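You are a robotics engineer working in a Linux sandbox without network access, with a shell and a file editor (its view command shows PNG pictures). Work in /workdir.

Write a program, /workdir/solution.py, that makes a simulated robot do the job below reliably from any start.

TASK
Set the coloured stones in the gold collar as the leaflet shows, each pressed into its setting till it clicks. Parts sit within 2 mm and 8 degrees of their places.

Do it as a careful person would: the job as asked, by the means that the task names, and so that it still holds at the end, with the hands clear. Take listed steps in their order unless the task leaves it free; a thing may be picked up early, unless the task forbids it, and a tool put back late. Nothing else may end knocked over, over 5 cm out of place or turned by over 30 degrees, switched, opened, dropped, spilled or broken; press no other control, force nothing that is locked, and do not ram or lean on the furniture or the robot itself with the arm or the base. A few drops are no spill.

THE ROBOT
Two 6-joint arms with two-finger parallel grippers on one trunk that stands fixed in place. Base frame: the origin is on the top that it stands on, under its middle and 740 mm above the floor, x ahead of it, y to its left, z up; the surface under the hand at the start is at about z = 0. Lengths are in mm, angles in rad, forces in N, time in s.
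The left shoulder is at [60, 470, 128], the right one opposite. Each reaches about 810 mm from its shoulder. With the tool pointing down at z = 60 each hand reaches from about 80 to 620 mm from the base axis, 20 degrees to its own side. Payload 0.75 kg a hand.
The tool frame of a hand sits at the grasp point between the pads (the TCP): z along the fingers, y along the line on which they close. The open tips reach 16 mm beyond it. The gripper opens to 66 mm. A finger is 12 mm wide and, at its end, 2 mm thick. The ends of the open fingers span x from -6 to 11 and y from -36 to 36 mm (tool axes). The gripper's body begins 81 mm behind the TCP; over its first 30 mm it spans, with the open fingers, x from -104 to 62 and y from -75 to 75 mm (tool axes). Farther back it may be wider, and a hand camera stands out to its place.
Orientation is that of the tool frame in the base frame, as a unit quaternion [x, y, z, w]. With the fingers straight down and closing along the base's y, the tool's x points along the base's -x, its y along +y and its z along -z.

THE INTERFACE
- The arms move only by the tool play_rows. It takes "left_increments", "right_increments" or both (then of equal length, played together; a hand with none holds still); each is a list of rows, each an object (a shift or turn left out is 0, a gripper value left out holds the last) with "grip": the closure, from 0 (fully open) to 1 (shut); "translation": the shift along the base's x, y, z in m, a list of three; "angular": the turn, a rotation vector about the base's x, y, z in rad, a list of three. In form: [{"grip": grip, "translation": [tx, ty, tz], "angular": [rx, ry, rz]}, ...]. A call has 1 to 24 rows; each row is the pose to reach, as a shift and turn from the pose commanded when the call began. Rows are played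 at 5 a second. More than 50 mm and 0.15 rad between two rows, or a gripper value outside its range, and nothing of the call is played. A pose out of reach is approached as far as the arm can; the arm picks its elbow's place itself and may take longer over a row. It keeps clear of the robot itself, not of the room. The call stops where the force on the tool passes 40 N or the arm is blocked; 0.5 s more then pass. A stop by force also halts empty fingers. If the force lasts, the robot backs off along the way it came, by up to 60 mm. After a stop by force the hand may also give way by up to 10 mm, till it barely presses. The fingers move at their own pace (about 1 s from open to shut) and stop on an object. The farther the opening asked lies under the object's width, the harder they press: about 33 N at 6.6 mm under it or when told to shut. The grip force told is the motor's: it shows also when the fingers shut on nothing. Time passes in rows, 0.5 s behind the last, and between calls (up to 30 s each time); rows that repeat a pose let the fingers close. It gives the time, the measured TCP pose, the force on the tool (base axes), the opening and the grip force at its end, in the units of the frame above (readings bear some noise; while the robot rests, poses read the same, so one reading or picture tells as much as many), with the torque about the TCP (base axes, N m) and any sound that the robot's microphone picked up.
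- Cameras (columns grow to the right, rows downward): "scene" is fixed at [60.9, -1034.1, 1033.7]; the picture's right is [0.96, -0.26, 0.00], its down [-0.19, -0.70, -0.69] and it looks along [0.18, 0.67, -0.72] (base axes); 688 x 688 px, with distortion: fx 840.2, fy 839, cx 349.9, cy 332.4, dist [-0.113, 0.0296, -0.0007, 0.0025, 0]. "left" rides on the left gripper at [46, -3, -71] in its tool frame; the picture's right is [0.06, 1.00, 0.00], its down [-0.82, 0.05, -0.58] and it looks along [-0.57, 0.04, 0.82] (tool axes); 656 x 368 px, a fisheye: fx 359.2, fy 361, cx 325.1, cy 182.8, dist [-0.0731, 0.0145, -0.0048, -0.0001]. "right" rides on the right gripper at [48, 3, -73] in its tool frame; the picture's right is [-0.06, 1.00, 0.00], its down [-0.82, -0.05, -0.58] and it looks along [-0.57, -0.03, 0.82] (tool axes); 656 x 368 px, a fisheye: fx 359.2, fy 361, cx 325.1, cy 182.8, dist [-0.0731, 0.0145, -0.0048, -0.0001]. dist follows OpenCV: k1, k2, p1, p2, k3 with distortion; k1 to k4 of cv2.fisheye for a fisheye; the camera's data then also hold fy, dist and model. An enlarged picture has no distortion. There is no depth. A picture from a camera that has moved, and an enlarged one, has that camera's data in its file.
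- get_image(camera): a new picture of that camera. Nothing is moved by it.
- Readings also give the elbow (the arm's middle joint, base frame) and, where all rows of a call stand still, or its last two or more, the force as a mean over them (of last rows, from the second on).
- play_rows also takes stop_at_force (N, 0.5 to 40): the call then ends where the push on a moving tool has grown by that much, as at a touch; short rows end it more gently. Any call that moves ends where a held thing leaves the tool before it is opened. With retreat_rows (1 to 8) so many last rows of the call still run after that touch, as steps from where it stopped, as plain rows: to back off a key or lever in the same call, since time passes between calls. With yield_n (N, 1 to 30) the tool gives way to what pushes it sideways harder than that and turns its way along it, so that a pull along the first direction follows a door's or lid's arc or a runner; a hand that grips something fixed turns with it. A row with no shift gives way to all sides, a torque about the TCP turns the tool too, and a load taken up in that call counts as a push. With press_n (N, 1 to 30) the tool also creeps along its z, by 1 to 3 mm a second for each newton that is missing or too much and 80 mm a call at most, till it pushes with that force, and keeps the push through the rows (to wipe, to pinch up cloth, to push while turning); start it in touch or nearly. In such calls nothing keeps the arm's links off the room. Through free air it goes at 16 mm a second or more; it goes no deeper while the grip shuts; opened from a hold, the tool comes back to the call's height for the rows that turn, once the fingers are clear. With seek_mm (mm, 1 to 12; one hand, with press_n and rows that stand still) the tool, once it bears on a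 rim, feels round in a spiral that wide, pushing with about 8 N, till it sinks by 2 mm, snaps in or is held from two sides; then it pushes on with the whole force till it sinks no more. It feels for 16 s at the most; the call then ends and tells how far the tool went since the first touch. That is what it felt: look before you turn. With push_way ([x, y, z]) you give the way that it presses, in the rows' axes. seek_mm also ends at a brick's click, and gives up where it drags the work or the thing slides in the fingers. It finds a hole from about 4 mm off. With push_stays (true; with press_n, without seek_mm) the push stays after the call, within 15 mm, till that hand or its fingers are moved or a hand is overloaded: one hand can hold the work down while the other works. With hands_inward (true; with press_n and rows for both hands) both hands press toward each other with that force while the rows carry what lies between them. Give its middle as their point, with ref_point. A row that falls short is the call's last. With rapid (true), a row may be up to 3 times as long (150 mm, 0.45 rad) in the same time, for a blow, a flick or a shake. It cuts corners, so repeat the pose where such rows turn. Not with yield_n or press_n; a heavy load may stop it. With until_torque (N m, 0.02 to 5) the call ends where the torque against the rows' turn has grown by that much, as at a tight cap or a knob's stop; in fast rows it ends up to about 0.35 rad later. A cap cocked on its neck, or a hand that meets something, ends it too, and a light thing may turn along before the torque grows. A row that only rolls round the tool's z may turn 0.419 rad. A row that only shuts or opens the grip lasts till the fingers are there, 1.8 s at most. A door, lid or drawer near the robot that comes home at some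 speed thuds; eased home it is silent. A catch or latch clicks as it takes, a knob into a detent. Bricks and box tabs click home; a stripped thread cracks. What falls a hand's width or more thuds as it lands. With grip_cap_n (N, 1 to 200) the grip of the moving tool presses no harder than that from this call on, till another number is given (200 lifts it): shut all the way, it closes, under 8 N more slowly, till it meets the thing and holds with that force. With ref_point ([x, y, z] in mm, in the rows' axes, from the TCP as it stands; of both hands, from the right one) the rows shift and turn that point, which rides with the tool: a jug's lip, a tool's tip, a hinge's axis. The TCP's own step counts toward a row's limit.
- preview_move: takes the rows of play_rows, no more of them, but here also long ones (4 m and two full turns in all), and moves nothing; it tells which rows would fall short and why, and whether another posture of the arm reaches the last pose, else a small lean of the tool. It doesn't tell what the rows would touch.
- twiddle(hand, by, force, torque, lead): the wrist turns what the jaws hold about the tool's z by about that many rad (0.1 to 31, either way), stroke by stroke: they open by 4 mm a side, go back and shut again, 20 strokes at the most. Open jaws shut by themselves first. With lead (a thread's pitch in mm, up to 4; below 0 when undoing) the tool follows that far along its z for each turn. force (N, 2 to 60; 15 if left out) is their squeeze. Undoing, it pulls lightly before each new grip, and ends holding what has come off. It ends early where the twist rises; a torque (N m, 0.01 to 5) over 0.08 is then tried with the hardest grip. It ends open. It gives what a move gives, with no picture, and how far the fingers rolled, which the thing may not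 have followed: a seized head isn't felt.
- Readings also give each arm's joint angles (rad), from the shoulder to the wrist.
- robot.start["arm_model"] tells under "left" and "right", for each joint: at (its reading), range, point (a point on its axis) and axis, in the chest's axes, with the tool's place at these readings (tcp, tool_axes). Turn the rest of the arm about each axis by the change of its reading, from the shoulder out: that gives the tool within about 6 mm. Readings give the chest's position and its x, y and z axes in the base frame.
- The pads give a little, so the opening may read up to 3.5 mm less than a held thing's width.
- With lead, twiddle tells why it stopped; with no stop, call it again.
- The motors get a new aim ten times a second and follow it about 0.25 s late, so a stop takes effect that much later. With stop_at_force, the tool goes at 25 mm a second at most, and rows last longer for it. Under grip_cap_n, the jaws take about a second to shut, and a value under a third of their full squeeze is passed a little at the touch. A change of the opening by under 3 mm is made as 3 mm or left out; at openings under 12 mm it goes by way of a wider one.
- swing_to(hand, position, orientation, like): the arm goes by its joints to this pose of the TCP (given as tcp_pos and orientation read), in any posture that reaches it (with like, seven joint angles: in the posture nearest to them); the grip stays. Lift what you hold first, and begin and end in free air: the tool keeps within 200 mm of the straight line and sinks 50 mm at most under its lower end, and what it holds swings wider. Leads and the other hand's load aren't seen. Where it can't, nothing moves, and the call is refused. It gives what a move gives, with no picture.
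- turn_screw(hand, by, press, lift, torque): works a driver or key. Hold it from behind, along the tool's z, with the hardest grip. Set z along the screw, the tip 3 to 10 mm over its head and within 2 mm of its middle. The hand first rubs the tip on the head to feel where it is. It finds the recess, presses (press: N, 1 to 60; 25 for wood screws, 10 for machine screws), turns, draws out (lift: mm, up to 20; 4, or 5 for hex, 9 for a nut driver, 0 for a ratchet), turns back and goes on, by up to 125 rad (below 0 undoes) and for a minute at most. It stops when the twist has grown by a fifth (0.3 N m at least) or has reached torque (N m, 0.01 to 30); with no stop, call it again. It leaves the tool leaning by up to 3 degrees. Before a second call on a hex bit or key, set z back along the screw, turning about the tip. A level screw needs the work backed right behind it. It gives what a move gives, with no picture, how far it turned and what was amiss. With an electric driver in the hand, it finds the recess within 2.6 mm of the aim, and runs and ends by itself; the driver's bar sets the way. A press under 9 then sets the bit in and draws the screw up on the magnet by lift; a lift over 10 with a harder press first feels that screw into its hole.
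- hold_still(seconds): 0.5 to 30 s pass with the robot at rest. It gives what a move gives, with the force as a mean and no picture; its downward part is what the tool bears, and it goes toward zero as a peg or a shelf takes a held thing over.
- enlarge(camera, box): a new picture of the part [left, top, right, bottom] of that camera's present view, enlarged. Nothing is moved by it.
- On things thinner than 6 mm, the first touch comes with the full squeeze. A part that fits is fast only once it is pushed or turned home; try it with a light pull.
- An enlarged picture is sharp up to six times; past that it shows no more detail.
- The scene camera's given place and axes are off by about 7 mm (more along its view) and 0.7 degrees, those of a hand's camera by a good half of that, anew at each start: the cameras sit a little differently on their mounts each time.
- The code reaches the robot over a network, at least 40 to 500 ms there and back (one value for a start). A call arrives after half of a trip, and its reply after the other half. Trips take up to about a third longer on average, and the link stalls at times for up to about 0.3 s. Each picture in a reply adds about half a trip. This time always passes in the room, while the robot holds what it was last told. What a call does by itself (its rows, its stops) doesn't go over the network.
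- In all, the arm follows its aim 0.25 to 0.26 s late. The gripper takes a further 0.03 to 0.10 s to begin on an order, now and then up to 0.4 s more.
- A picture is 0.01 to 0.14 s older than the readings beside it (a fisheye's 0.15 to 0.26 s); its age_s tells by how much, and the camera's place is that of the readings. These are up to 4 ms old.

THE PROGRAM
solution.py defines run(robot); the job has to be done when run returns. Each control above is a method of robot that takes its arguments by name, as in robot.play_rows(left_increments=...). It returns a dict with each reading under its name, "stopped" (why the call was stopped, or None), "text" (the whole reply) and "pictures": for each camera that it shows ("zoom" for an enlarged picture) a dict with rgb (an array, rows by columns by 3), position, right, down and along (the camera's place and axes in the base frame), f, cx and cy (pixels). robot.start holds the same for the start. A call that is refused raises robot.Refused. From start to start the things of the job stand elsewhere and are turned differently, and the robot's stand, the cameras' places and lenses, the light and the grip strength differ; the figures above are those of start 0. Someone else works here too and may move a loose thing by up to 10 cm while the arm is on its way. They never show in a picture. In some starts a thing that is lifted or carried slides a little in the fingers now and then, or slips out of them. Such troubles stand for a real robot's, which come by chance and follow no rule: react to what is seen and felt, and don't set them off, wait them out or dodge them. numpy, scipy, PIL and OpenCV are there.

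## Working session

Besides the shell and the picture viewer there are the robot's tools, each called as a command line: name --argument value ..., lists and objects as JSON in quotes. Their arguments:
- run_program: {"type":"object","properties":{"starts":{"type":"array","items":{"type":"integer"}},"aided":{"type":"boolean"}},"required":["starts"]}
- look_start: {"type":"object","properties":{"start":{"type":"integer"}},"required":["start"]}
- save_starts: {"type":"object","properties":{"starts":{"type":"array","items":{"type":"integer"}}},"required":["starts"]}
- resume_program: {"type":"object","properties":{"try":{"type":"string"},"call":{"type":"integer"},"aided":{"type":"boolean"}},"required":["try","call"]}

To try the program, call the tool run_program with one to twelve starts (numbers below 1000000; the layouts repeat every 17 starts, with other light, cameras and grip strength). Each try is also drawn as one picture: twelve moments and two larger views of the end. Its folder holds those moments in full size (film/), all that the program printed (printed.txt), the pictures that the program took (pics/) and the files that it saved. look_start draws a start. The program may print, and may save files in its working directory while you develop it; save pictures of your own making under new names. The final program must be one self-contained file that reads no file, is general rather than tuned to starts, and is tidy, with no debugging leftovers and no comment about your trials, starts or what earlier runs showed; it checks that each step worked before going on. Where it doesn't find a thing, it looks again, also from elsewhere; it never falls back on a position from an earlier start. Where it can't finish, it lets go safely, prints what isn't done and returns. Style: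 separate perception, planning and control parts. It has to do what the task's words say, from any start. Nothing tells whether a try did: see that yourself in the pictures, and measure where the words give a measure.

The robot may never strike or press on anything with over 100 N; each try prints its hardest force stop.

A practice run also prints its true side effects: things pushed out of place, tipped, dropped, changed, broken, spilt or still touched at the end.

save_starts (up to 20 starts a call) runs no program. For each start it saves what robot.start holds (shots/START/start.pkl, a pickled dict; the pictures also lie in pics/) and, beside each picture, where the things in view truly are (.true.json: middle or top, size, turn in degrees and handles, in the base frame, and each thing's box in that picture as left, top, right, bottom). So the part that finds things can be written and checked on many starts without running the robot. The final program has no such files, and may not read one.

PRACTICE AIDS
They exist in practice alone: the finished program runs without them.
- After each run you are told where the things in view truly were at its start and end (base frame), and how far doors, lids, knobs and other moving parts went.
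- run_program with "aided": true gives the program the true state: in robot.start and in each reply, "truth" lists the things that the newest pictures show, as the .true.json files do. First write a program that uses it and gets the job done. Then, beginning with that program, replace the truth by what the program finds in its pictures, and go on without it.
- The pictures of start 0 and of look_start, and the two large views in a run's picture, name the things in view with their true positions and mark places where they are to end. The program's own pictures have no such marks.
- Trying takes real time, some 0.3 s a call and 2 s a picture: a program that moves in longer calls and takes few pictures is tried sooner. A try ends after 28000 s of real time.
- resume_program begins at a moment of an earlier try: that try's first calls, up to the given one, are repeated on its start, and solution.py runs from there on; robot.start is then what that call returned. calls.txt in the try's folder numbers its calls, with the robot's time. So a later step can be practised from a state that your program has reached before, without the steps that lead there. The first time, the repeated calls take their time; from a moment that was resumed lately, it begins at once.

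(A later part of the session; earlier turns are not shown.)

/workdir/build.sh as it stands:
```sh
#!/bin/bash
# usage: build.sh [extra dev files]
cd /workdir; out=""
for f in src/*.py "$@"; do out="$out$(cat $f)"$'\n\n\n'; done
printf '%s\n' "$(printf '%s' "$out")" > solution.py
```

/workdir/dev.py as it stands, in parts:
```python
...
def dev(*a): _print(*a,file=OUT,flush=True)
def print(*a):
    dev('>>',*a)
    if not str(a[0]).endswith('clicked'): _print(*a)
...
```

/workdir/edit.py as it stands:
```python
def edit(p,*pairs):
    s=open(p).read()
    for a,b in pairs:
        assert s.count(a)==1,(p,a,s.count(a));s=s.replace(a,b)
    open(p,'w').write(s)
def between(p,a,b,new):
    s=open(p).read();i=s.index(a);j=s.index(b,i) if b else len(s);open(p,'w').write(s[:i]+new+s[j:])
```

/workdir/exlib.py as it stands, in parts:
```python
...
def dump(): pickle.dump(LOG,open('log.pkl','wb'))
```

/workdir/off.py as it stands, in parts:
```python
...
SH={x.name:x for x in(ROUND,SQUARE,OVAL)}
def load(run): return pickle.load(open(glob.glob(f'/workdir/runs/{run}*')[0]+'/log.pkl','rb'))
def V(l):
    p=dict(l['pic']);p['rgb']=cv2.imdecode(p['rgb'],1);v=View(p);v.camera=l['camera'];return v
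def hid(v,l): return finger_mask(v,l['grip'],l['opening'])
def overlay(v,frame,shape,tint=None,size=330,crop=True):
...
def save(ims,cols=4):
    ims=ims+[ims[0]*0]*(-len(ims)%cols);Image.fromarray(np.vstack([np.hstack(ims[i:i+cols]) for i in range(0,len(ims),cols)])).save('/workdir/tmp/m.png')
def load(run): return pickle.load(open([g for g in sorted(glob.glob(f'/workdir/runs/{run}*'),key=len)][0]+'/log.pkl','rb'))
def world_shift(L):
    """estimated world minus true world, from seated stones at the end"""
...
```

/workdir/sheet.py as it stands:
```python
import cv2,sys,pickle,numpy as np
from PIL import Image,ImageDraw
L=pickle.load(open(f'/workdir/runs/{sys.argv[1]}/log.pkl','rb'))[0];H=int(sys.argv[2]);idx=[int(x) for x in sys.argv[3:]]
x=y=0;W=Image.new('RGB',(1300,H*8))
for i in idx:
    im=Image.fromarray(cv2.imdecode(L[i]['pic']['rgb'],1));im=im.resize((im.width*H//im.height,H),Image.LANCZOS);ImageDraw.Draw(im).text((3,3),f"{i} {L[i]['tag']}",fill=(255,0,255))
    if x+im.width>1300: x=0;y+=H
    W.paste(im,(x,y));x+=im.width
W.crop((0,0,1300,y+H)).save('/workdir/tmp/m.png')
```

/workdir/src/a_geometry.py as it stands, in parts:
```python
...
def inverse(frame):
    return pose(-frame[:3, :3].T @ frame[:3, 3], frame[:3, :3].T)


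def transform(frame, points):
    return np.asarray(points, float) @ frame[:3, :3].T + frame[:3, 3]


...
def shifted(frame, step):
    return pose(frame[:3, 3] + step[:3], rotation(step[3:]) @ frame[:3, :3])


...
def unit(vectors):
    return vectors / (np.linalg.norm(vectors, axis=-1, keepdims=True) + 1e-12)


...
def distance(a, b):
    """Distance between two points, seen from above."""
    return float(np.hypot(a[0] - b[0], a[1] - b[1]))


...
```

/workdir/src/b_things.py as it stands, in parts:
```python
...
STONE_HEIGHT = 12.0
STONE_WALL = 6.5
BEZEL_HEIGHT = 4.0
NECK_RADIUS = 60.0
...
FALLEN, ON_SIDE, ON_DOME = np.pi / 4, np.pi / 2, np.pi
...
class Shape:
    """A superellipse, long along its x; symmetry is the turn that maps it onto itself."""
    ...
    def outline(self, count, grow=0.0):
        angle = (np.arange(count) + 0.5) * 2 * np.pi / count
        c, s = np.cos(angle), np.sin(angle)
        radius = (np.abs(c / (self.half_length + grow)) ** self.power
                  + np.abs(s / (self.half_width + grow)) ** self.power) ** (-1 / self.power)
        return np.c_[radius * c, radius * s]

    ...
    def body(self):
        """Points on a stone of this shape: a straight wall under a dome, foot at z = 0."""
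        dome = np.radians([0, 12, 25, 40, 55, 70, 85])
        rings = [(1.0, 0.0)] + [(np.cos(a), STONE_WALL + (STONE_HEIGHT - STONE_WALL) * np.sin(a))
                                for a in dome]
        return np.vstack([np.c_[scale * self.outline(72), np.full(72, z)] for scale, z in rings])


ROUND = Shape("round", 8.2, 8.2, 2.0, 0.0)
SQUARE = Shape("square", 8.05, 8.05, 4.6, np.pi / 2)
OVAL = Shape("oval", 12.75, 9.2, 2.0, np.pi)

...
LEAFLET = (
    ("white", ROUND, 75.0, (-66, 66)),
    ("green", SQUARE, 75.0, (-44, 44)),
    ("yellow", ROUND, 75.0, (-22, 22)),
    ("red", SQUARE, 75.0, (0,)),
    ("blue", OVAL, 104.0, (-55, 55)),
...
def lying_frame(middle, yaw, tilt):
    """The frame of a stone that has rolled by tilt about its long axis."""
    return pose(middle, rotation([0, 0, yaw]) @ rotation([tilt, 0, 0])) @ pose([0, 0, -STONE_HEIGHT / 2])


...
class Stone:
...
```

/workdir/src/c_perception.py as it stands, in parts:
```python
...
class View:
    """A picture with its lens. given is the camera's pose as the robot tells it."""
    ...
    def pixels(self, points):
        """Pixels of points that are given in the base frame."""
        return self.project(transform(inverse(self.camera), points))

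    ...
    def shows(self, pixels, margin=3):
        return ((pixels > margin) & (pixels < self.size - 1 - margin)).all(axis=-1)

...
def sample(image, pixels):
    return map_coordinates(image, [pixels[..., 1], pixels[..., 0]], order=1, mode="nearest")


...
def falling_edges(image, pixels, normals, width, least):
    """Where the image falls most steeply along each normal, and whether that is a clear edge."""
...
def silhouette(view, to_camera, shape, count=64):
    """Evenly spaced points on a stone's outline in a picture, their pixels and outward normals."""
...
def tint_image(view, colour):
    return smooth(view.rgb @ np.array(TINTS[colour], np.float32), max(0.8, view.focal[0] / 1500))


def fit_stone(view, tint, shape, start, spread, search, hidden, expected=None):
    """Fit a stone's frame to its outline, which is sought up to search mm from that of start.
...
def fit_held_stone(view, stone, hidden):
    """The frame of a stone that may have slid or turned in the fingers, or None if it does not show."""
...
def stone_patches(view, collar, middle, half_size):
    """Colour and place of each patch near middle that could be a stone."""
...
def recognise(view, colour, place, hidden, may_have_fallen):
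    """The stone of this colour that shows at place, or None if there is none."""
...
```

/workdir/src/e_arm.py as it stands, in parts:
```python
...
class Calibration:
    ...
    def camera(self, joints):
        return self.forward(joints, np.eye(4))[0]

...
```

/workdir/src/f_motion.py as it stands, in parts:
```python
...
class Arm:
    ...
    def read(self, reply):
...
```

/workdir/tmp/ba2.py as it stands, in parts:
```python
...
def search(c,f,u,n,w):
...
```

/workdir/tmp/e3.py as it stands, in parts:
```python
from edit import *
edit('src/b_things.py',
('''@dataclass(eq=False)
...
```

```bash
cd /workdir && cut -c1-200 runs/024_start4/dev.txt | sed -n 14,90p; echo; cut -c1-200 runs/024_start12/dev.txt | sed -n 20,50p
```

```text
  rec yellow [ 303. -297.   10.] ('round', array([ 306.3, -296.7,    8.1]), -4, 'tilt', 0, 0.02)
  rec blue [ 297. -376.   10.] ('oval', array([ 299.5, -376.2,    8.7]), 96, 'tilt', 0, 0.0)
  rec white [ 357. -381.   10.] ('round', array([ 359.4, -381.2,    7.7]), 0, 'tilt', 0, 0.0)
  rec white [ 364. -302.   10.] ('round', array([ 366. , -301.5,    7.6]), 0, 'tilt', 0, 0.0)
 [5] call 21 right survey 
 [6] call 24 right sight_stone ('red square stone', [382.0, -358.0, 10.0], -55.0, 0)
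  rec red [ 387. -348.   10.] ('square', array([ 386.3, -347.8,    9.5]), 38, 'tilt', 0, 0.0)
 [7] call 27 right sight_stone ('red square stone', [382.0, -358.0, 10.0], -55.0, 0)
  rec red [ 387. -347.   10.] ('square', array([ 387.1, -347.2,   10.7]), 37, 'tilt', 0, 0.02)
  lined [ 0.63 -0.3   0.  ] call 30
  lowered 7.0 [ -99.73 -216.71  -11.01] 3.3 take
  picked red square stone [0.57 0.   4.87] 14.5 call 32
  lowered 8.5 [-48.25  24.55  -2.93] 6.6 put_down
 [8] call 43 right sight_stone ('red square stone', [197.0, 31.0, 24.0], -55.0, 0)
  rec red [198.  37.  24.] ('square', array([198.9,  37.4,  23.6]), 37, 'tilt', 0, 0.0)
 [9] call 47 right sight_stone ('red square stone', [197.0, 31.0, 24.0], -55.0, 0)
  rec red [201.  41.  24.] ('square', array([200. ,  41.5,  23.7]), 39, 'tilt', 0, 0.31)
  lined [ 0.1 -0.5  0. ] call 49
  lowered 9.0 [-47.49  26.21   3.09] 5.5 take
  picked red square stone [-3.4   0.   -4.52] 14.5 call 51
  lowered 9.0 [-43.97  17.21   4.85] 5.7 put_down
   TEXT 60 ['right hand would fall short: row 13, 14 (row 13: joint 6 at its end (1 is at the shoulder); short by 11.0 mm and 2.88 rad; another posture of the arm reaches the last pose)']
 [10] call 65 right looks ('red square stone', [202.0, 29.0, 26.0], -22.0, 90)
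  move off [ 0.65  2.26 -3.54  0.7  -0.24  0.02] looks
 [11] call 68 right looks ('red square stone', [202.0, 29.0, 26.0], -22.0, 90)
 [12] call 70 right looks ('red square stone', [202.0, 29.0, 26.0], -22.0, 90)
 [13] call 72 right looks ('red square stone', [202.0, 29.0, 26.0], -22.0, 90)
 [14] call 76 right sight_stone ('red square stone', [202.0, 29.0, 26.0], -22.0, 90)
  rec red [204.  35.  24.] ('square', array([204. ,  34.4,  23. ]), -20, 'tilt', 90, 0.27)
  move off [-1.44  0.67  4.61  0.84 -0.14  0.36] pick
 [15] call 80 right sight_stone ('red square stone', [202.0, 29.0, 26.0], -22.0, 90)
  move off [-3.79  1.89 -0.73 -0.44  0.2   0.09] pick
 [16] call 84 right sight_stone ('red oval stone', [269.0, -345.0, 10.0], 25.0, 0)
  rec red [ 271. -339.   10.] ('oval', array([ 271. , -338.4,   11.1]), 117, 'tilt', 0, 0.02)
 [17] call 87 right sight_stone ('red oval stone', [269.0, -345.0, 10.0], 25.0, 0)
  rec red [ 271. -338.   10.] ('oval', array([ 270.9, -337.9,   11.5]), 117, 'tilt', 1, 0.0)
  lined [0.27 0.29 0.  ] call 90
  lowered 7.2 [-156.12 -114.93  -10.36] 2.2 take
  picked red oval stone [ 0.79 -0.    4.78] 16.4 call 92
  move off [ 2.01 -0.87 -3.98 -0.6   0.27 -0.11] carry
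  move off [ 2.18  0.49 10.96  0.62 -0.37  0.08] put_down
  lowered 18.8 [-44.04  27.49  13.02] 23.0 put_down
 [18] call 103 right sight_stone ('red oval stone', [204.0, 35.0, 39.0], 24.0, 1)
  rec red [205.  35.  24.] None
 [19] call 106 right sight_stone ('yellow round stone', [301.0, -309.0, 10.0], -18.0, 0)
  rec yellow [ 306. -303.   10.] ('round', array([ 305.7, -303.1,   10.2]), -3, 'tilt', 0, 0.0)
 [20] call 109 right sight_stone ('yellow round stone', [301.0, -309.0, 10.0], -18.0, 0)
  rec yellow [ 306. -303.   10.] ('round', array([ 305.5, -302.6,   11.3]), -5, 'tilt', 0, 0.0)
  lined [0.11 0.43 0.  ] call 110
  lowered 7.9 [-106.83 -125.12   -9.63] 3.4 take
  picked yellow round stone [0.75 0.   5.99] 14.5 call 112
  move off [ 0.4   3.07 10.88  1.12 -0.14  0.09] put_down
  lowered 18.7 [-46.41  28.19  13.15] 19.6 put_down
 [21] call 122 right sight_stone ('red square stone', [198.0, 42.0, 26.0], 156.0, 90)
  rec yellow [201.  33.  24.] ('round', array([200.5,  33.3,  24.4]), -2, 'tilt', 90, 0.25)
 [22] call 127 right sight_stone ('yellow round stone', [199.0, 28.0, 26.0], -4.0, 90)
 [23] call 132 right sight_stone ('blue oval stone', [292.0, -387.0, 10.0], 3.0, 0)
  rec blue [ 294. -380.   10.] ('oval', array([ 294.1, -379.9,   11.1]), 95, 'tilt', 0, 0.05)
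 [24] call 135 right sight_stone ('blue oval stone', [292.0, -387.0, 10.0], 3.0, 0)
  rec blue [ 294. -380.   10.] ('oval', array([ 294.1, -379.3,   11.3]), 95, 'tilt', 0, 0.0)
  lined [0.49 0.59 0.  ] call 138
  lowered 7.8 [-178.84 -156.49  -10.68] 2.2 take
  picked blue oval stone [ 1.   -0.    5.03] 16.4 call 140
  move off [-0.61  2.51 10.6   0.8  -0.18  0.17] put_down
  lowered 18.4 [-47.75  27.57  12.86] 19.6 put_down
  move off [-0.71 -1.98 -3.87 -0.66  0.31 -0.1 ] rise
 [25] call 151 right sight_stone ('red square stone', [197.0, 45.0, 26.0], -25.0, 90)
  rec blue [212.  42.  24.] None
 [26] call 154 right sight_stone ('white round stone', [350.0, -394.0, 10.0], 65.0, 0)
  rec white [ 352. -388.   10.] ('round', array([ 351.8, -387.4,   10.5]), 0, 'tilt', 0, 0.0)
 [27] call 157 right sight_stone ('white round stone', [350.0, -394.0, 10.0], 65.0, 0)
  rec white [ 351. -387.   10.] ('round', array([ 351.9, -386.9,   11.1]), -2, 'tilt', 0, 0.0)
  lined [0.38 0.08 0.  ] call 160
  lowered 7.8 [-152.44 -209.33  -10.42] 2.8 take
  picked white round stone [0.11 0.   4.96] 14.5 call 162
  move off [ 0.04  3.37 10.47  0.9  -0.06  0.26] put_down
  lowered 18.3 [-47.9   28.98  12.39] 27.5 put_down

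  rec red [ 335. -447.   10.] ('square', array([ 333.6, -446. ,    7.9]), 45, 'tilt', 0, 0.0)
 [6] call 26 right sight_stone ('white round stone', [312.0, -461.0, 10.0], 74.0, 0)
  rec red [ 335. -447.   10.] ('square', array([ 334.1, -446.7,    9.3]), 45, 'tilt', 0, 0.0)
  lined [-0.52 -0.42  0.  ] call 30
  lowered 7.7 [ -88.09 -161.38  -11.93] 2.7 take
  picked red square stone [0.79 0.   5.58] 14.5 call 32
  move off [-5.1  -0.37 -5.37  0.49  1.46  0.16] rise
  lowered 8.8 [-47.55  25.    -2.12] 8.8 put_down
  move off [-1.89  1.02 -5.32 -0.25  0.56 -0.35] rise
   TEXT 40 ['right hand would fall short: row 14 (row 14: joint 6 at its end (1 is at the shoulder); short by 9.0 mm and 1.134 rad; another posture of the arm reaches the last pose)']
 [7] call 44 right sight_stone ('red square stone', [200.0, -68.0, 24.0], -46.0, 0)
  rec red [199. -94.  24.] ('square', array([199. , -93.6,  23.8]), 44, 'tilt', 0, 0.0)
 [8] call 48 right sight_stone ('red square stone', [200.0, -68.0, 24.0], -46.0, 0)
  rec red [198. -90.  24.] None
   TEXT 50 ['right hand would fall short: row 13, 14 (row 13: joint 6 at its end (1 is at the shoulder); short by 12.0 mm and 2.374 rad; another posture of the arm reaches the last pose)']
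 [9] call 53 right sight_stone ('red oval stone', [224.0, -426.0, 10.0], 34.0, 0)
  rec red [ 220. -451.   10.] ('oval', array([ 220. , -450.9,    9.4]), 124, 'tilt', 0, 0.0)
   TEXT 54 ["right hand would fall short: row 14 (row 14: the arm would meet the robot's body; short by 42.0 mm and 0.0 rad; no clear posture reaches the last pose from here; it does with the tool tur
   TEXT 55 ['right hand would fall short: row 13, 14 (row 13: joint 6 at its end (1 is at the shoulder); short by 2.0 mm and 1.92 rad; no clear posture reaches the last pose from here; it does with th
   TEXT 56 ['right hand would fall short: row 9, 10, 11, 12, 13, 14 (row 9: joint 6 at its end (1 is at the shoulder); short by 1.0 mm and 1.78 rad; another posture of the arm reaches the last pose)']
 [10] call 60 right sight_stone ('red oval stone', [224.0, -426.0, 10.0], 34.0, 0)
  rec red [ 221. -452.   10.] ('oval', array([ 221. , -452. ,    9.9]), 124, 'tilt', 0, 0.0)
  lined [-0.43 -0.38  0.  ] call 62
  lowered 8.0 [-157.44  -72.07  -11.75] 1.4 take
  picked red oval stone [0.26 0.   5.33] 23.6 call 64
  move off [ 4.93  1.54  6.56  0.66 -1.31  0.32] put_down
  lowered 14.3 [-43.03 -27.93   8.05] 18.9 put_down
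 [11] call 75 right sight_stone ('red oval stone', [216.0, -68.0, 28.0], -5.0, 53)
  rec red [207. -94.  24.] None
 [12] call 78 right sight_stone ('yellow round stone', [250.0, -386.0, 10.0], -9.0, 0)
  rec yellow [ 247. -412.   10.] ('round', array([ 247.1, -412. ,    9.9]), 5, 'tilt', 0, 0.0)
```

```bash
cd /workdir && python sheet.py 024_start4 320 8 9 10 11 12 13 14 15 18 21 22 25
```

```text
(no output)
```

View /workdir/tmp/m.png

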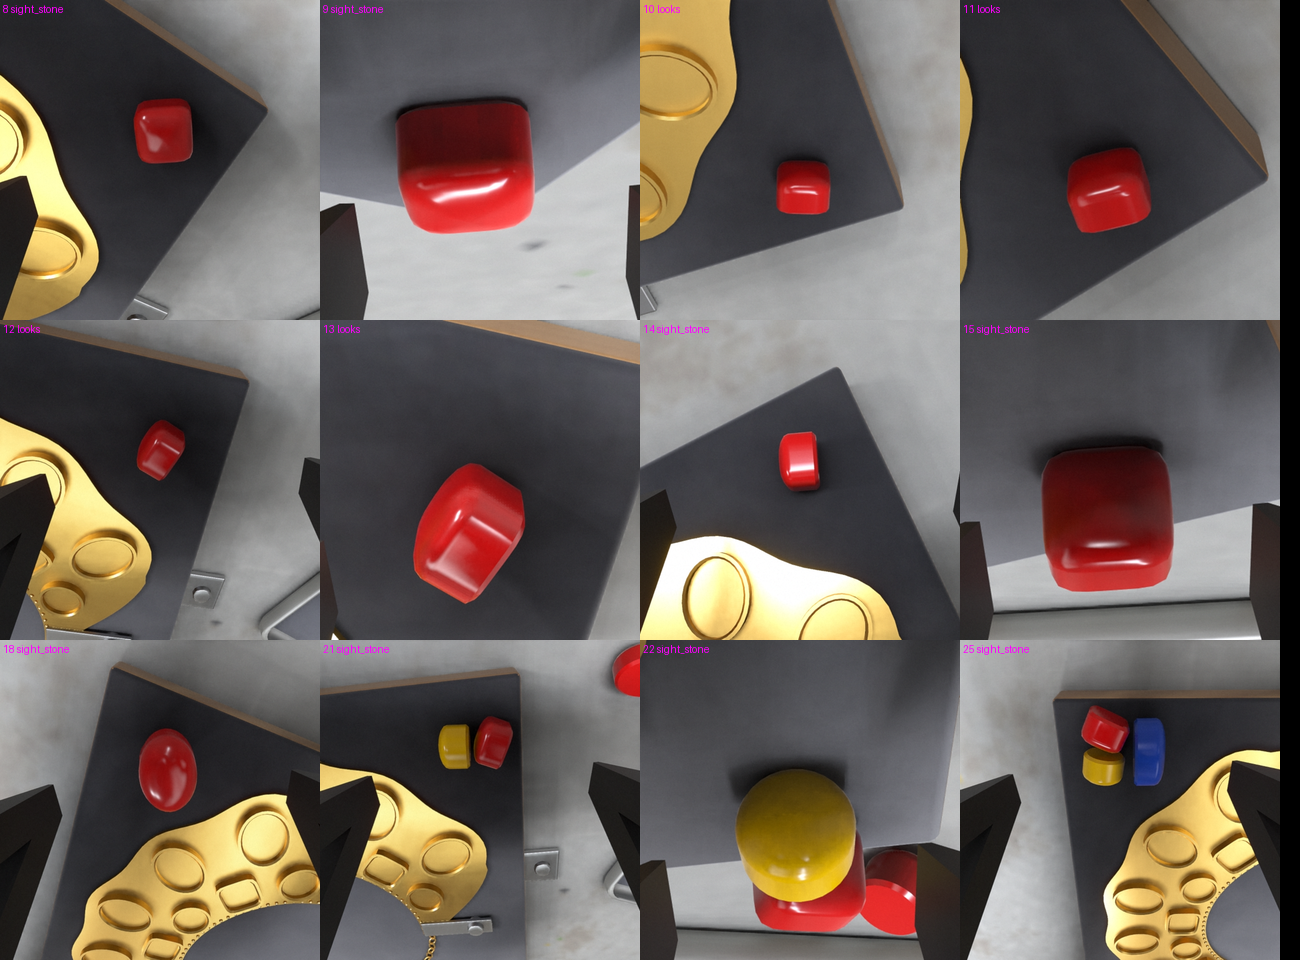

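```bash
cd /workdir && ./build.sh && cat > tmp/t31.py <<'E'
exec(open('off.py').read())
L=load('024_start4')[0];ims=[]
for i,c,p in((10,'red',(204,35)),(11,'red',(204,35)),(12,'red',(204,35)),(13,'red',(204,35)),(14,'red',(204,35)),(21,'yellow',(201,33)),(25,'blue',(212,42)),(25,'yellow',(199,34))):
    l=L[i];v=V(l);h=hid(v,l)
    P=[q for cc,q in stone_patches(v,l['collar'],np.array([*p,24.]),40) if cc==c]
    if not P: print(i,'no patch');P=[np.array([*p,24.])]
    q=min(P,key=lambda q:distance(q,p));tint=tint_image(v,c);ray=q-v.camera[:3,3];d=.04*np.linalg.norm(ray)
    for tilt in(0,ON_SIDE,ON_DOME):
        F=[(fit_stone(v,tint,sh,lying_frame(q+ray*2/ray[2]*(tilt==ON_SIDE),yaw,tilt),[d,d,d,.004,.004,.4],2.5,h),sh) for n,sh,_,_ in LEAFLET if n==c for yaw in np.arange(0,6,.53)]
        f,sh=max(F,key=lambda x:x[0].matched);print(i,c,round(tilt,1),sh.name,round(f.share,2),transform(f.frame,[0,0,6]),np.degrees(np.arctan2(f.frame[1,0],f.frame[0,0])).round(),[(t['yaw'],t['tilt']) for t in l['truth'] if t['name'].startswith(c) and distance(t['centre'],p)<20])
        if tilt==ON_SIDE: ims.append(overlay(v,f.frame,sh,tint,320))
save(ims)
E
python tmp/t31.py
```

```text
10 red 0 square 0.56 [201.32  45.88  20.42] 71.0 [(-22.0, 90)]
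10 red 1.6 square 0.94 [201.18  45.59  17.37] -20.0 [(-22.0, 90)]
10 red 3.1 square 0.7 [201.86  47.3   16.31] -20.0 [(-22.0, 90)]
11 red 0 square 0.45 [203.28  40.81  25.83] -18.0 [(-22.0, 90)]
11 red 1.6 square 0.8 [202.79  39.61  23.96] -20.0 [(-22.0, 90)]
11 red 3.1 square 0.53 [202.99  41.31  23.79] -20.0 [(-22.0, 90)]
12 red 0 square 0.41 [204.64  35.    23.97] -109.0 [(-22.0, 90)]
12 red 1.6 square 0.77 [204.14  35.33  24.41] -20.0 [(-22.0, 90)]
12 red 3.1 square 0.45 [203.56  37.71  26.29] 69.0 [(-22.0, 90)]
13 red 0 square 0.31 [204.74  35.86  24.24] -19.0 [(-22.0, 90)]
13 red 1.6 square 0.55 [204.09  35.91  24.76] -20.0 [(-22.0, 90)]
13 red 3.1 square 0.39 [203.27  38.33  26.96] 69.0 [(-22.0, 90)]
14 red 0 square 0.47 [205.2   36.81  27.52] -20.0 [(-22.0, 90)]
14 red 1.6 square 0.75 [204.01  34.44  23.09] -20.0 [(-22.0, 90)]
14 red 3.1 square 0.44 [205.44  36.86  23.28] -20.0 [(-22.0, 90)]
21 yellow 0 round 0.33 [201.15  34.42  23.98] 120.0 [(-4.0, 90)]
21 yellow 1.6 round 0.7 [200.42  33.3   24.52] -2.0 [(-4.0, 90)]
21 yellow 3.1 round 0.22 [200.55  33.69  23.36] -1.0 [(-4.0, 90)]
25 blue 0 oval 0.36 [210.74  41.79  25.7 ] -101.0 [(-89.0, 90)]
25 blue 1.6 oval 0.56 [211.63  43.83  28.64] 95.0 [(-89.0, 90)]
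25 blue 3.1 oval 0.36 [210.93  42.35  22.46] 86.0 [(-89.0, 90)]
25 yellow 0 round 0.45 [193.84  35.96  23.93] 1.0 [(-9.0, 90)]
25 yellow 1.6 round 0.7 [193.77  34.66  24.23] -7.0 [(-9.0, 90)]
25 yellow 3.1 round 0.5 [193.94  36.6   21.88] 88.0 [(-9.0, 90)]
```

View /workdir/tmp/m.png

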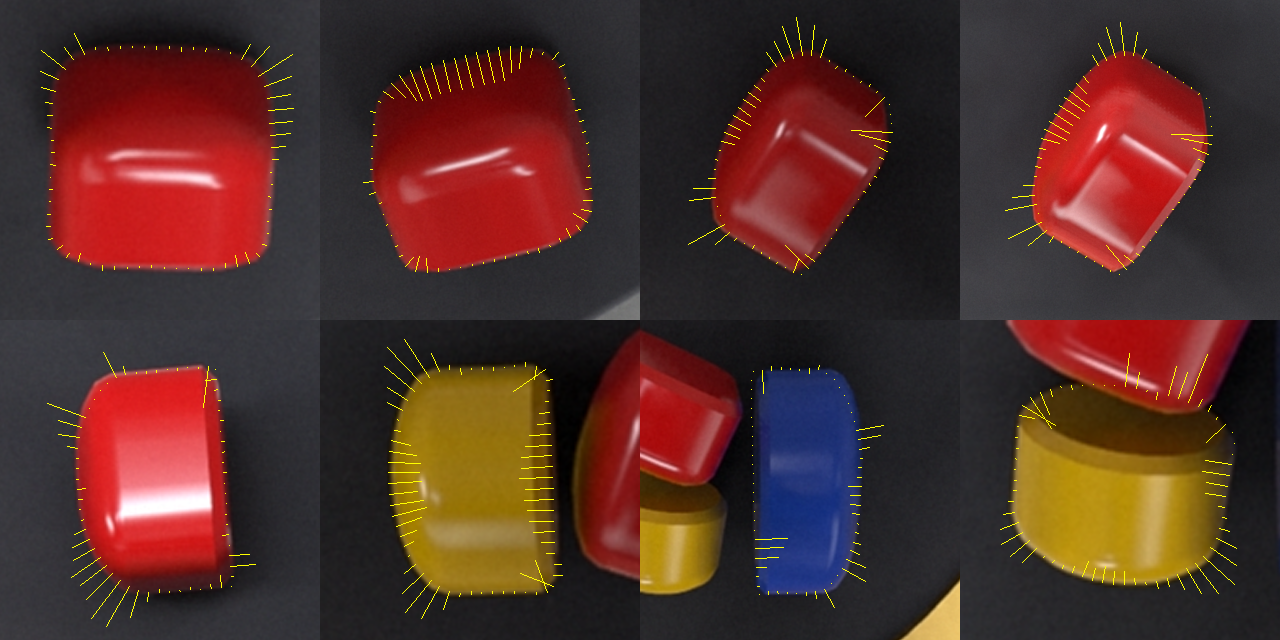

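```bash
cd /workdir && cat tmp/t28.py; cat tmp/t22.py
```

```text
exec(open('/workdir/off.py').read())
D=[]
for run in sys.argv[1:]:
    L,M=load(run)
    for i,l in enumerate(L):
        if l['tag']!='measure_load': continue
        v=V(l);st=Stone(l['load'][0],SH[l['load'][1]],l['grip']@l['load'][2]);r=fit_held_stone(v,st,hid(v,l))
        if r is None: print(run,i,'none');continue
        d=inverse(st.frame)@r@pose(HELD_BIAS);x=np.r_[d[:3,3],np.degrees(yaw_of(d))]
        if np.abs(x[:3]).max()>1.6 or abs(x[3])>3: print(run,i,st,x)
        if l['load'][0]=='white': print('   w',x)
exec(open('/workdir/off.py').read())
ims=[];tot=0;miss=[];wrong=[];mis=[];t0=time.time()
for run in sys.argv[1:]:
  L,M=load(run);sh=world_shift(L)
  for i,l in enumerate(L):
    if l['tag'] not in('survey','sight_stone'): continue
    v=V(l)
    if v.model: continue
    h=hid(v,l);T=[t for t in l['truth'] if t['name'].endswith('stone')]
    mid=v.on_plane(v.size/2,10);R=170 if l['tag']=='survey' else 35
    found=[]
    for col,q in stone_patches(v,l['collar'],mid,R):
        r=recognise(v,col,q,h)
        if r: found.append(r)
    for r in found:
        t=min(T,key=lambda t:distance(np.array(t['centre'])+sh,r.place),default=None)
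        if t is None or distance(np.array(t['centre'])+sh,r.place)>20 or t['name']!=str(r):
            wrong.append((run,i,str(r),t and t['name'],round(r.misfit,2)));ims.append(overlay(v,r.frame,r.shape,size=200))
    for t in T:
        p=np.array(t['centre'])+sh;px=v.pixels(around(p,16))
        if p[2]>25 or not v.shows(px,5).all() or sample(h,px).any() or distance(p,mid)>R-15: continue
        tot+=1;ok=[r for r in found if str(r)==t['name'] and distance(p,r.place)<20]
        if not ok:
            miss.append((run,i,t['name']));ims.append(overlay(v,level_pose(p-[0,0,6],np.radians(t['yaw']+90)),SH[t['name'].split()[1]],size=200))
        else: mis.append(min(r.misfit for r in ok))
print(tot,'miss',miss,'wrong',wrong,np.percentile(mis,[50,90,97,100]),time.time()-t0)
if ims: save(ims[:18],6)
```

```bash
cd /workdir && cat > tmp/t32.py <<'E'
exec(open('off.py').read())
# collect edge points of well-seen stones, then fit a common profile with the poses as nuisance
data=[]
def add(l,c,p,tilt,shname=None):
    v=V(l);h=hid(v,l)
    P=[q for cc,q in stone_patches(v,l['collar'],np.array([*p[:2],24.]),40) if cc==c] or [np.array(p,float)]
    q=min(P,key=lambda q:distance(q,p));tint=tint_image(v,c);ray=q-v.camera[:3,3];d=.04*np.linalg.norm(ray)
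    F=[(fit_stone(v,tint,sh,lying_frame(q,yaw,tilt),[d,d,d,.004,.004,.4],2.5,h),sh) for n,sh,_,_ in LEAFLET if n==c for yaw in np.arange(0,6 if tilt else sh.symmetry+.01,.53)]
    f,sh=max(F,key=lambda x:x[0].matched)
    if f.share<.5: return
    tc=inverse(v.camera)@f.frame;pts,px,n=silhouette(v,tc,sh,128);pm=v.focal[0]/tc[2,3]
    level=np.median(sample(tint,(px+px.mean(0))/2));ground=np.median(sample(tint,px+3.5*pm*n));con=max(level-ground,25)
    o,cl=falling_edges(np.minimum(tint,ground+.15*con),px+n,n,1.2*pm,.012*con);fo,s=falling_edges(tint,o-n,n,2.5,.012*con)
    fo=np.where(s[:,None],fo,o);ok=cl&(sample(h,px)==0)&v.shows(px)
    v.rgb=None;data.append((v,f.frame,sh.name,fo[ok],pm,tilt));
L=load('024_start4')[0]
for i,c,p in((10,'red',(204,35,26)),(11,'red',(204,35,26)),(12,'red',(204,35,26)),(13,'red',(204,35,26)),(14,'red',(204,35,26)),(15,'red',(204,35,26)),(21,'yellow',(201,33,26)),(25,'blue',(212,42,27)),(25,'yellow',(195,34,26))): add(L[i],c,p,ON_SIDE)
add(L[9],'red',(199,37,24),0)
for run in('023_start103','023_start214','023_start880'):
    L=load(run)[0];w=world_shift(L)
    for l in [l for l in L if l['tag']=='sight_stone'][::3]:
        T=[t for t in l['truth'] if t['name'].endswith('stone')]
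        t=min(T,key=lambda t:distance(t['centre']+w,l['grip'][:3,3]))
        if distance(t['centre']+w,l['grip'][:3,3])<15: add(l,t['name'].split()[0],t['centre']+w,0)
pickle.dump([(d[0].__dict__,)+d[1:] for d in data],open('tmp/prof.pkl','wb'));print(len(data))
E
python tmp/t32.py && cat > tmp/t33.py <<'E'
exec(open('off.py').read())
D=pickle.load(open('tmp/prof.pkl','rb'));data=[]
for d in D:
    v=View.__new__(View);v.__dict__.update(d[0]);data.append((v,)+d[1:])
def body(name,p):
    cw,ch,wall,H,e,r,s,pw,a,b=p
    sh={'round':Shape('',r,r,2,0),'square':Shape('',s,s,pw,0),'oval':Shape('',a,b,2,0)}[name]
    R=[np.c_[sh.outline(72,-cw),np.zeros(72)],np.c_[sh.outline(72),np.full(72,ch)]]
    for t in np.radians([0,12,25,40,55,70,85]): R.append(np.c_[np.cos(t)**e*sh.outline(72),np.full(72,wall+(H-wall)*np.sin(t)**e)])
    return np.vstack(R)
ang=np.arange(48)*2*np.pi/48;N=np.c_[np.cos(ang),np.sin(ang)]
def res(d,B,step):
    v,f,name,fo,pm,tilt=d
    px=v.pixels(transform(shifted(f,step),B)).astype(np.float64)
    hull=px[cv2.convexHull(px.astype(np.float32),returnPoints=False)[:,0]]
    t=unit(np.roll(hull,-1,0)-hull);n=np.c_[t[:,1],-t[:,0]];n*=np.sign(((hull-hull.mean(0))*n).sum())
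    return np.r_[((fo@n.T)-(hull*n).sum(1)).max(1)/pm*(2.5 if tilt else 1),step[:3]/30,step[3:5]*10,step[5]]
steps=[np.zeros(6) for d in data];p=np.array([.8,.8,8,12,1,8.2,8.05,4.6,12.75,9.2]);p0=p.copy()
from scipy.sparse import lil_matrix
def allres(x):
    B={n:body(n,x[:10]) for n in SH};return np.concatenate([res(d,B[d[2]],x[10+6*i:16+6*i]) for i,d in enumerate(data)]+[(x[:10]-p0)*np.r_[.1,.1,.1,3,.1,3,3,.1,3,3]])
S=lil_matrix((sum(len(d[3])+6 for d in data)+10,10+6*len(data)),dtype=int);S[:,:10]=1;k=0
for i,d in enumerate(data): S[k:k+len(d[3])+6,10+6*i:16+6*i]=1;k+=len(d[3])+6
r=least_squares(allres,np.r_[p,np.zeros(6*len(data))],jac_sparsity=S,loss='soft_l1',f_scale=.1,diff_step=None,x_scale='jac',max_nfev=40)
print('cw ch wall H e r s pw a b',r.x[:10],np.median(np.abs(r.fun)));k=0
for i,d in enumerate(data):
    e=r.fun[k:k+len(d[3])]/(2.5 if d[5] else 1);k+=len(d[3])+6
    if i<10 or i%5==0: print(d[2],d[5]>0,np.percentile(np.abs(e),[50,90]),r.x[10+6*i:13+6*i])
E
time python tmp/t33.py
```

```text
50
cw ch wall H e r s pw a b [ 0.91  0.88  7.89 11.78  0.96  8.18  7.95  4.62 12.89  9.26] 0.0233945881827337
square True [0.02 0.05] [-0.74 -2.67  5.  ]
square True [0.02 0.05] [-0.3  -0.02  1.38]
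square True [0.02 0.05] [-0.13  0.06  0.48]
square True [0.01 0.04] [-0.13  0.14  0.51]
square True [0.02 0.08] [ 0.27 -0.08  1.39]
square True [0.02 0.16] [-0.04 -0.13  0.51]
round True [0.03 0.25] [-0.07  0.17  0.15]
oval True [0.06 0.41] [ 0.34 -0.51 -1.67]
round True [0.04 0.21] [0.28 0.88 1.14]
square False [0.05 0.16] [ 1.15 -1.42  0.67]
round False [0.02 0.05] [-0.01  0.04 -1.11]
round False [0.02 0.07] [-0.    0.05 -0.75]
oval False [0.03 0.15] [ 0.07  1.11 -2.87]
round False [0.02 0.04] [ 0.03 -0.07 -1.08]
square False [0.02 0.06] [-0.12  0.35 -0.07]
oval False [0.02 0.07] [ 0.05  0.78 -2.44]
square False [0.02 0.07] [-0.24  0.66  0.13]
oval False [0.02 0.06] [ 0.4  -0.13 -2.39]
real	0m5.723s
user	0m5.864s
sys	0m0.052s
```

```bash
cd /workdir && cat > tmp/e4.py <<'E'
from edit import *
edit('src/b_things.py',
("STONE_WALL = 6.5\n","STONE_WALL = 7.9\nSTONE_CHAMFER = 0.9\n"),
('''        """Points on a stone of this shape: a straight wall under a dome, foot at z = 0."""
        dome = np.radians([0, 12, 25, 40, 55, 70, 85])
        rings = [(1.0, 0.0)] + [(np.cos(a), STONE_WALL + (STONE_HEIGHT - STONE_WALL) * np.sin(a))
                                for a in dome]
        return np.vstack([np.c_[scale * self.outline(72), np.full(72, z)] for scale, z in rings])
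''','''        """Points on a stone of this shape: a chamfered foot at z = 0, a straight wall and a dome."""
        rings = [(self.outline(72, -STONE_CHAMFER), 0.0), (self.outline(72), STONE_CHAMFER)]
        rings += [(np.cos(angle) * self.outline(72), STONE_WALL + (STONE_HEIGHT - STONE_WALL) * np.sin(angle))
                  for angle in np.radians([0, 12, 25, 40, 55, 70, 85])]
        return np.vstack([np.c_[ring, np.full(72, z)] for ring, z in rings])
'''))
E
PYTHONPATH=. python tmp/e4.py && ./build.sh && cat > tmp/t34.py <<'E'
exec(open('/workdir/off.py').read())
import re
HELD_BIAS=np.zeros(3);R={k:[] for k in SH};Z={k:[] for k in SH}
for run in sys.argv[1:]:
    L,M=load(run);w=world_shift(L);txt=open(glob.glob(f'runs/{run}')[0]+'/dev.txt').read()
    for i,l in enumerate(L):
        if l['tag']=='measure_load' and i+3<len(L) and L[i+3]['tag']=='sits':
            v=V(l);st=Stone(l['load'][0],SH[l['load'][1]],l['grip']@l['load'][2]);r=fit_held_stone(v,st,hid(v,l))
            old=l['grip']@L[i+1]['load'][2];d=(inverse(old)@r)[:3,3]
            m=re.search(rf'\[{i+3}\] call.*?SITS \w+ \[(.*?)\]',txt,re.S);s=np.array(m.group(1).split(),float)
            if s[2]<2.3: R[l['load'][1]].append(np.r_[s,s+d])
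        if l['tag']=='sight_stone' and l['side']=='right' and L[i-1]['tag']=='sight_stone':
            T=[t for t in l['truth'] if t['name'].endswith('stone')];t=min(T,key=lambda t:distance(t['centre']+w,l['grip'][:3,3]));p=t['centre']+w
            if distance(p,l['grip'][:3,3])<10:
                v=V(l);r=recognise(v,t['name'].split()[0],p,hid(v,l),False)
                if r: Z[r.shape.name].append(np.r_[l['grip'][:3,:3].T@(r.place-p)*[-1,1,-1],r.misfit])
                else: print('miss',run,i)
for k in R: print(k,len(R[k]),'sits old/new mean',np.mean(R[k],0),'sd',np.std(R[k],0),'| lying',np.mean(Z[k],0),np.std(Z[k],0))
E
time python tmp/t34.py 023_start103 023_start214 023_start436 023_start547 023_start658 023_start769 023_start880 022_start0 022_start2 022_start3 022_start16
```

```text
miss 023_start103 6
miss 023_start103 13
miss 023_start103 43
miss 023_start103 59
miss 023_start103 66
miss 023_start214 7
miss 023_start214 14
miss 023_start547 6
miss 023_start547 13
miss 023_start547 74
miss 023_start658 157
miss 023_start769 8
miss 023_start769 15
miss 023_start769 45
miss 023_start769 61
miss 023_start769 68
miss 023_start880 59
miss 022_start0 7
miss 022_start0 14
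miss 022_start0 36
miss 022_start0 52
miss 022_start0 68
miss 022_start0 75
miss 022_start0 82
miss 022_start0 90
miss 022_start0 91
miss 022_start0 105
miss 022_start0 113
miss 022_start3 13
miss 022_start3 43
miss 022_start3 59
miss 022_start3 66
miss 022_start3 112
miss 022_start16 6
miss 022_start16 13
miss 022_start16 59
miss 022_start16 66
round 44 sits old/new mean [ 0.26 -0.14  0.96  0.84 -0.15  0.68] sd [0.21 0.3  0.22 0.22 0.3  0.27] | lying [ 0.84 -0.4  -1.07  0.  ] [1.62 1.6  0.5  0.  ]
square 33 sits old/new mean [ 0.34 -0.26  0.66  0.87 -0.26  0.52] sd [0.25 0.26 0.34 0.24 0.27 0.38] | lying [ 0.74 -0.29 -1.47  0.  ] [1.12 1.64 0.59 0.  ]
oval 64 sits old/new mean [ 0.03 -0.15  1.28  0.67 -0.15  0.79] sd [0.31 0.32 0.19 0.31 0.32 0.19] | lying [ 0.49 -0.34 -1.03  0.  ] [1.37 1.62 0.46 0.01]
real	0m38.270s
user	0m38.002s
sys	0m0.459s
```

```bash
cd /workdir && cat > tmp/e5.py <<'E'
from edit import *
edit('src/b_things.py',('"round", 8.2, 8.2,','"round", 8.13, 8.13,'),('"square", 8.05, 8.05,','"square", 7.95, 7.95,'),('"oval", 12.75, 9.2,','"oval", 12.65, 9.12,'))
E
PYTHONPATH=. python tmp/e5.py && ./build.sh && python tmp/t34.py 023_start103 023_start214 023_start436 023_start547 023_start658 023_start769 023_start880 022_start0 022_start2 022_start3 022_start16 | grep -v miss; grep -h SITS runs/02[023]*/dev.txt runs/01[78]*/dev.txt | python -c "
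import sys,re,numpy as np
A=[(l.split()[1],*map(float,re.search(r'\[(.*?)\]',l).group(1).split()),float(l.split()[-1])) for l in sys.stdin]
print(len(A),[a for a in A if a[3]>1.9 or np.hypot(a[1],a[2])>1])"; sed -i 's/recognise(v,col,q,h)/recognise(v,col,q,h,False)/' tmp/t22.py; python tmp/t22.py 023_start103 023_start214 023_start436 023_start547 023_start769 022_start0
```

```text
round 44 sits old/new mean [ 0.26 -0.14  0.96  0.54 -0.12  1.25] sd [0.21 0.3  0.22 0.22 0.3  0.24] | lying [ 0.52 -0.38 -0.25  0.  ] [1.61 1.6  0.48 0.  ]
square 33 sits old/new mean [ 0.34 -0.26  0.66  0.43 -0.23  1.38] sd [0.25 0.26 0.34 0.24 0.26 0.36] | lying [ 0.26 -0.26 -0.21  0.  ] [1.11 1.63 0.53 0.  ]
oval 64 sits old/new mean [ 0.03 -0.15  1.28  0.35 -0.13  1.4 ] sd [0.31 0.32 0.19 0.31 0.32 0.18] | lying [ 0.15 -0.32 -0.16  0.  ] [1.37 1.62 0.43 0.01]
312 [('oval', -1.58, -0.34, 1.88, 5.3), ('oval', 0.61, -0.01, 2.28, 2.1), ('round', 0.82, -0.39, 2.03, 6.4), ('round', -1.62, 0.98, 2.64, 5.4), ('oval', -1.81, 0.94, 2.6, 4.2), ('oval', -1.42, 0.59, 1.69, 4.3), ('oval', -0.9, 1.43, 1.1, 5.5), ('oval', -3.35, 0.3, 1.24, 5.2), ('oval', -1.52, 1.44, 1.16, 5.5), ('oval', -2.15, 0.08, 0.63, 5.7), ('oval', -0.23, -0.07, 2.78, 2.2), ('oval', -1.03, -0.34, 1.62, 5.9), ('oval', 1.09, -0.04, 1.52, 5.1), ('oval', -0.17, 0.49, 3.18, 1.9), ('round', -2.67, 0.15, 2.66, 3.8), ('round', 0.1, -0.4, 1.97, 3.1), ('oval', 0.1, -0.2, 3.33, 1.7), ('square', 0.93, -0.7, 0.59, 4.0), ('oval', 0.13, 0.04, 3.5, 4.1), ('oval', 0.58, -0.19, 2.24, 2.2), ('oval', 0.01, -0.17, 2.4, 2.3), ('oval', -0.2, 0.18, 2.31, 2.4), ('oval', 0.5, 0.0, 2.22, 2.5), ('oval', -2.53, -1.05, 3.18, 2.0), ('oval', -2.41, -1.53, 2.9, 2.3), ('oval', 0.42, -0.3, 2.53, 2.2), ('oval', -2.53, 0.1, 2.81, 2.3), ('oval', -0.3, -0.14, 2.49, 2.2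), ('oval', -0.3, -0.56, 2.38, 2.3), ('oval', -1.71, -1.36, 3.04, 3.1), ('oval', 0.55, -0.05, 2.86, 1.9), ('oval', 0.22, -0.03, 2.57, 2.1), ('oval', 0.24, -0.42, 2.77, 2.0), ('oval', 0.42, -0.23, 2.65, 2.1), ('oval', 0.16, 0.41, 2.62, 2.1), ('oval', -0.2, 0.36, 2.91, 1.8), ('square', 0.22, -0.25, 2.23, 2.5), ('round', 0.43, -0.35, 2.62, 2.3), ('round', 0.36, 0.11, 2.49, 2.5), ('round', 0.22, -0.36, 2.54, 2.4), ('round', -1.69, 0.74, 2.72, 2.4), ('round', 0.49, 0.55, 2.6, 2.3), ('round', 0.33, -0.49, 2.6, 2.4), ('oval', -0.1, 0.27, 2.89, 4.5), ('oval', 0.25, 0.18, 3.03, 7.2), ('oval', -0.13, -0.24, 2.42, 2.5), ('oval', -0.02, -0.35, 2.46, 2.5), ('oval', 0.13, 0.36, 2.4, 2.5), ('oval', 0.07, -0.42, 2.41, 2.5), ('oval', -0.16, 0.11, 2.29, 2.6), ('square', -1.05, -0.89, 1.5, 5.2), ('square', 0.42, 0.03, 2.11, 2.5), ('oval', -0.06, -0.57, 2.55, 2.3), ('oval', 0.25, -0.48, 2.27, 2.5)]
298 miss [('023_start547', 115, 'red oval stone')] wrong [] [0.   0.03 0.08 0.12] 38.04812049865723
```

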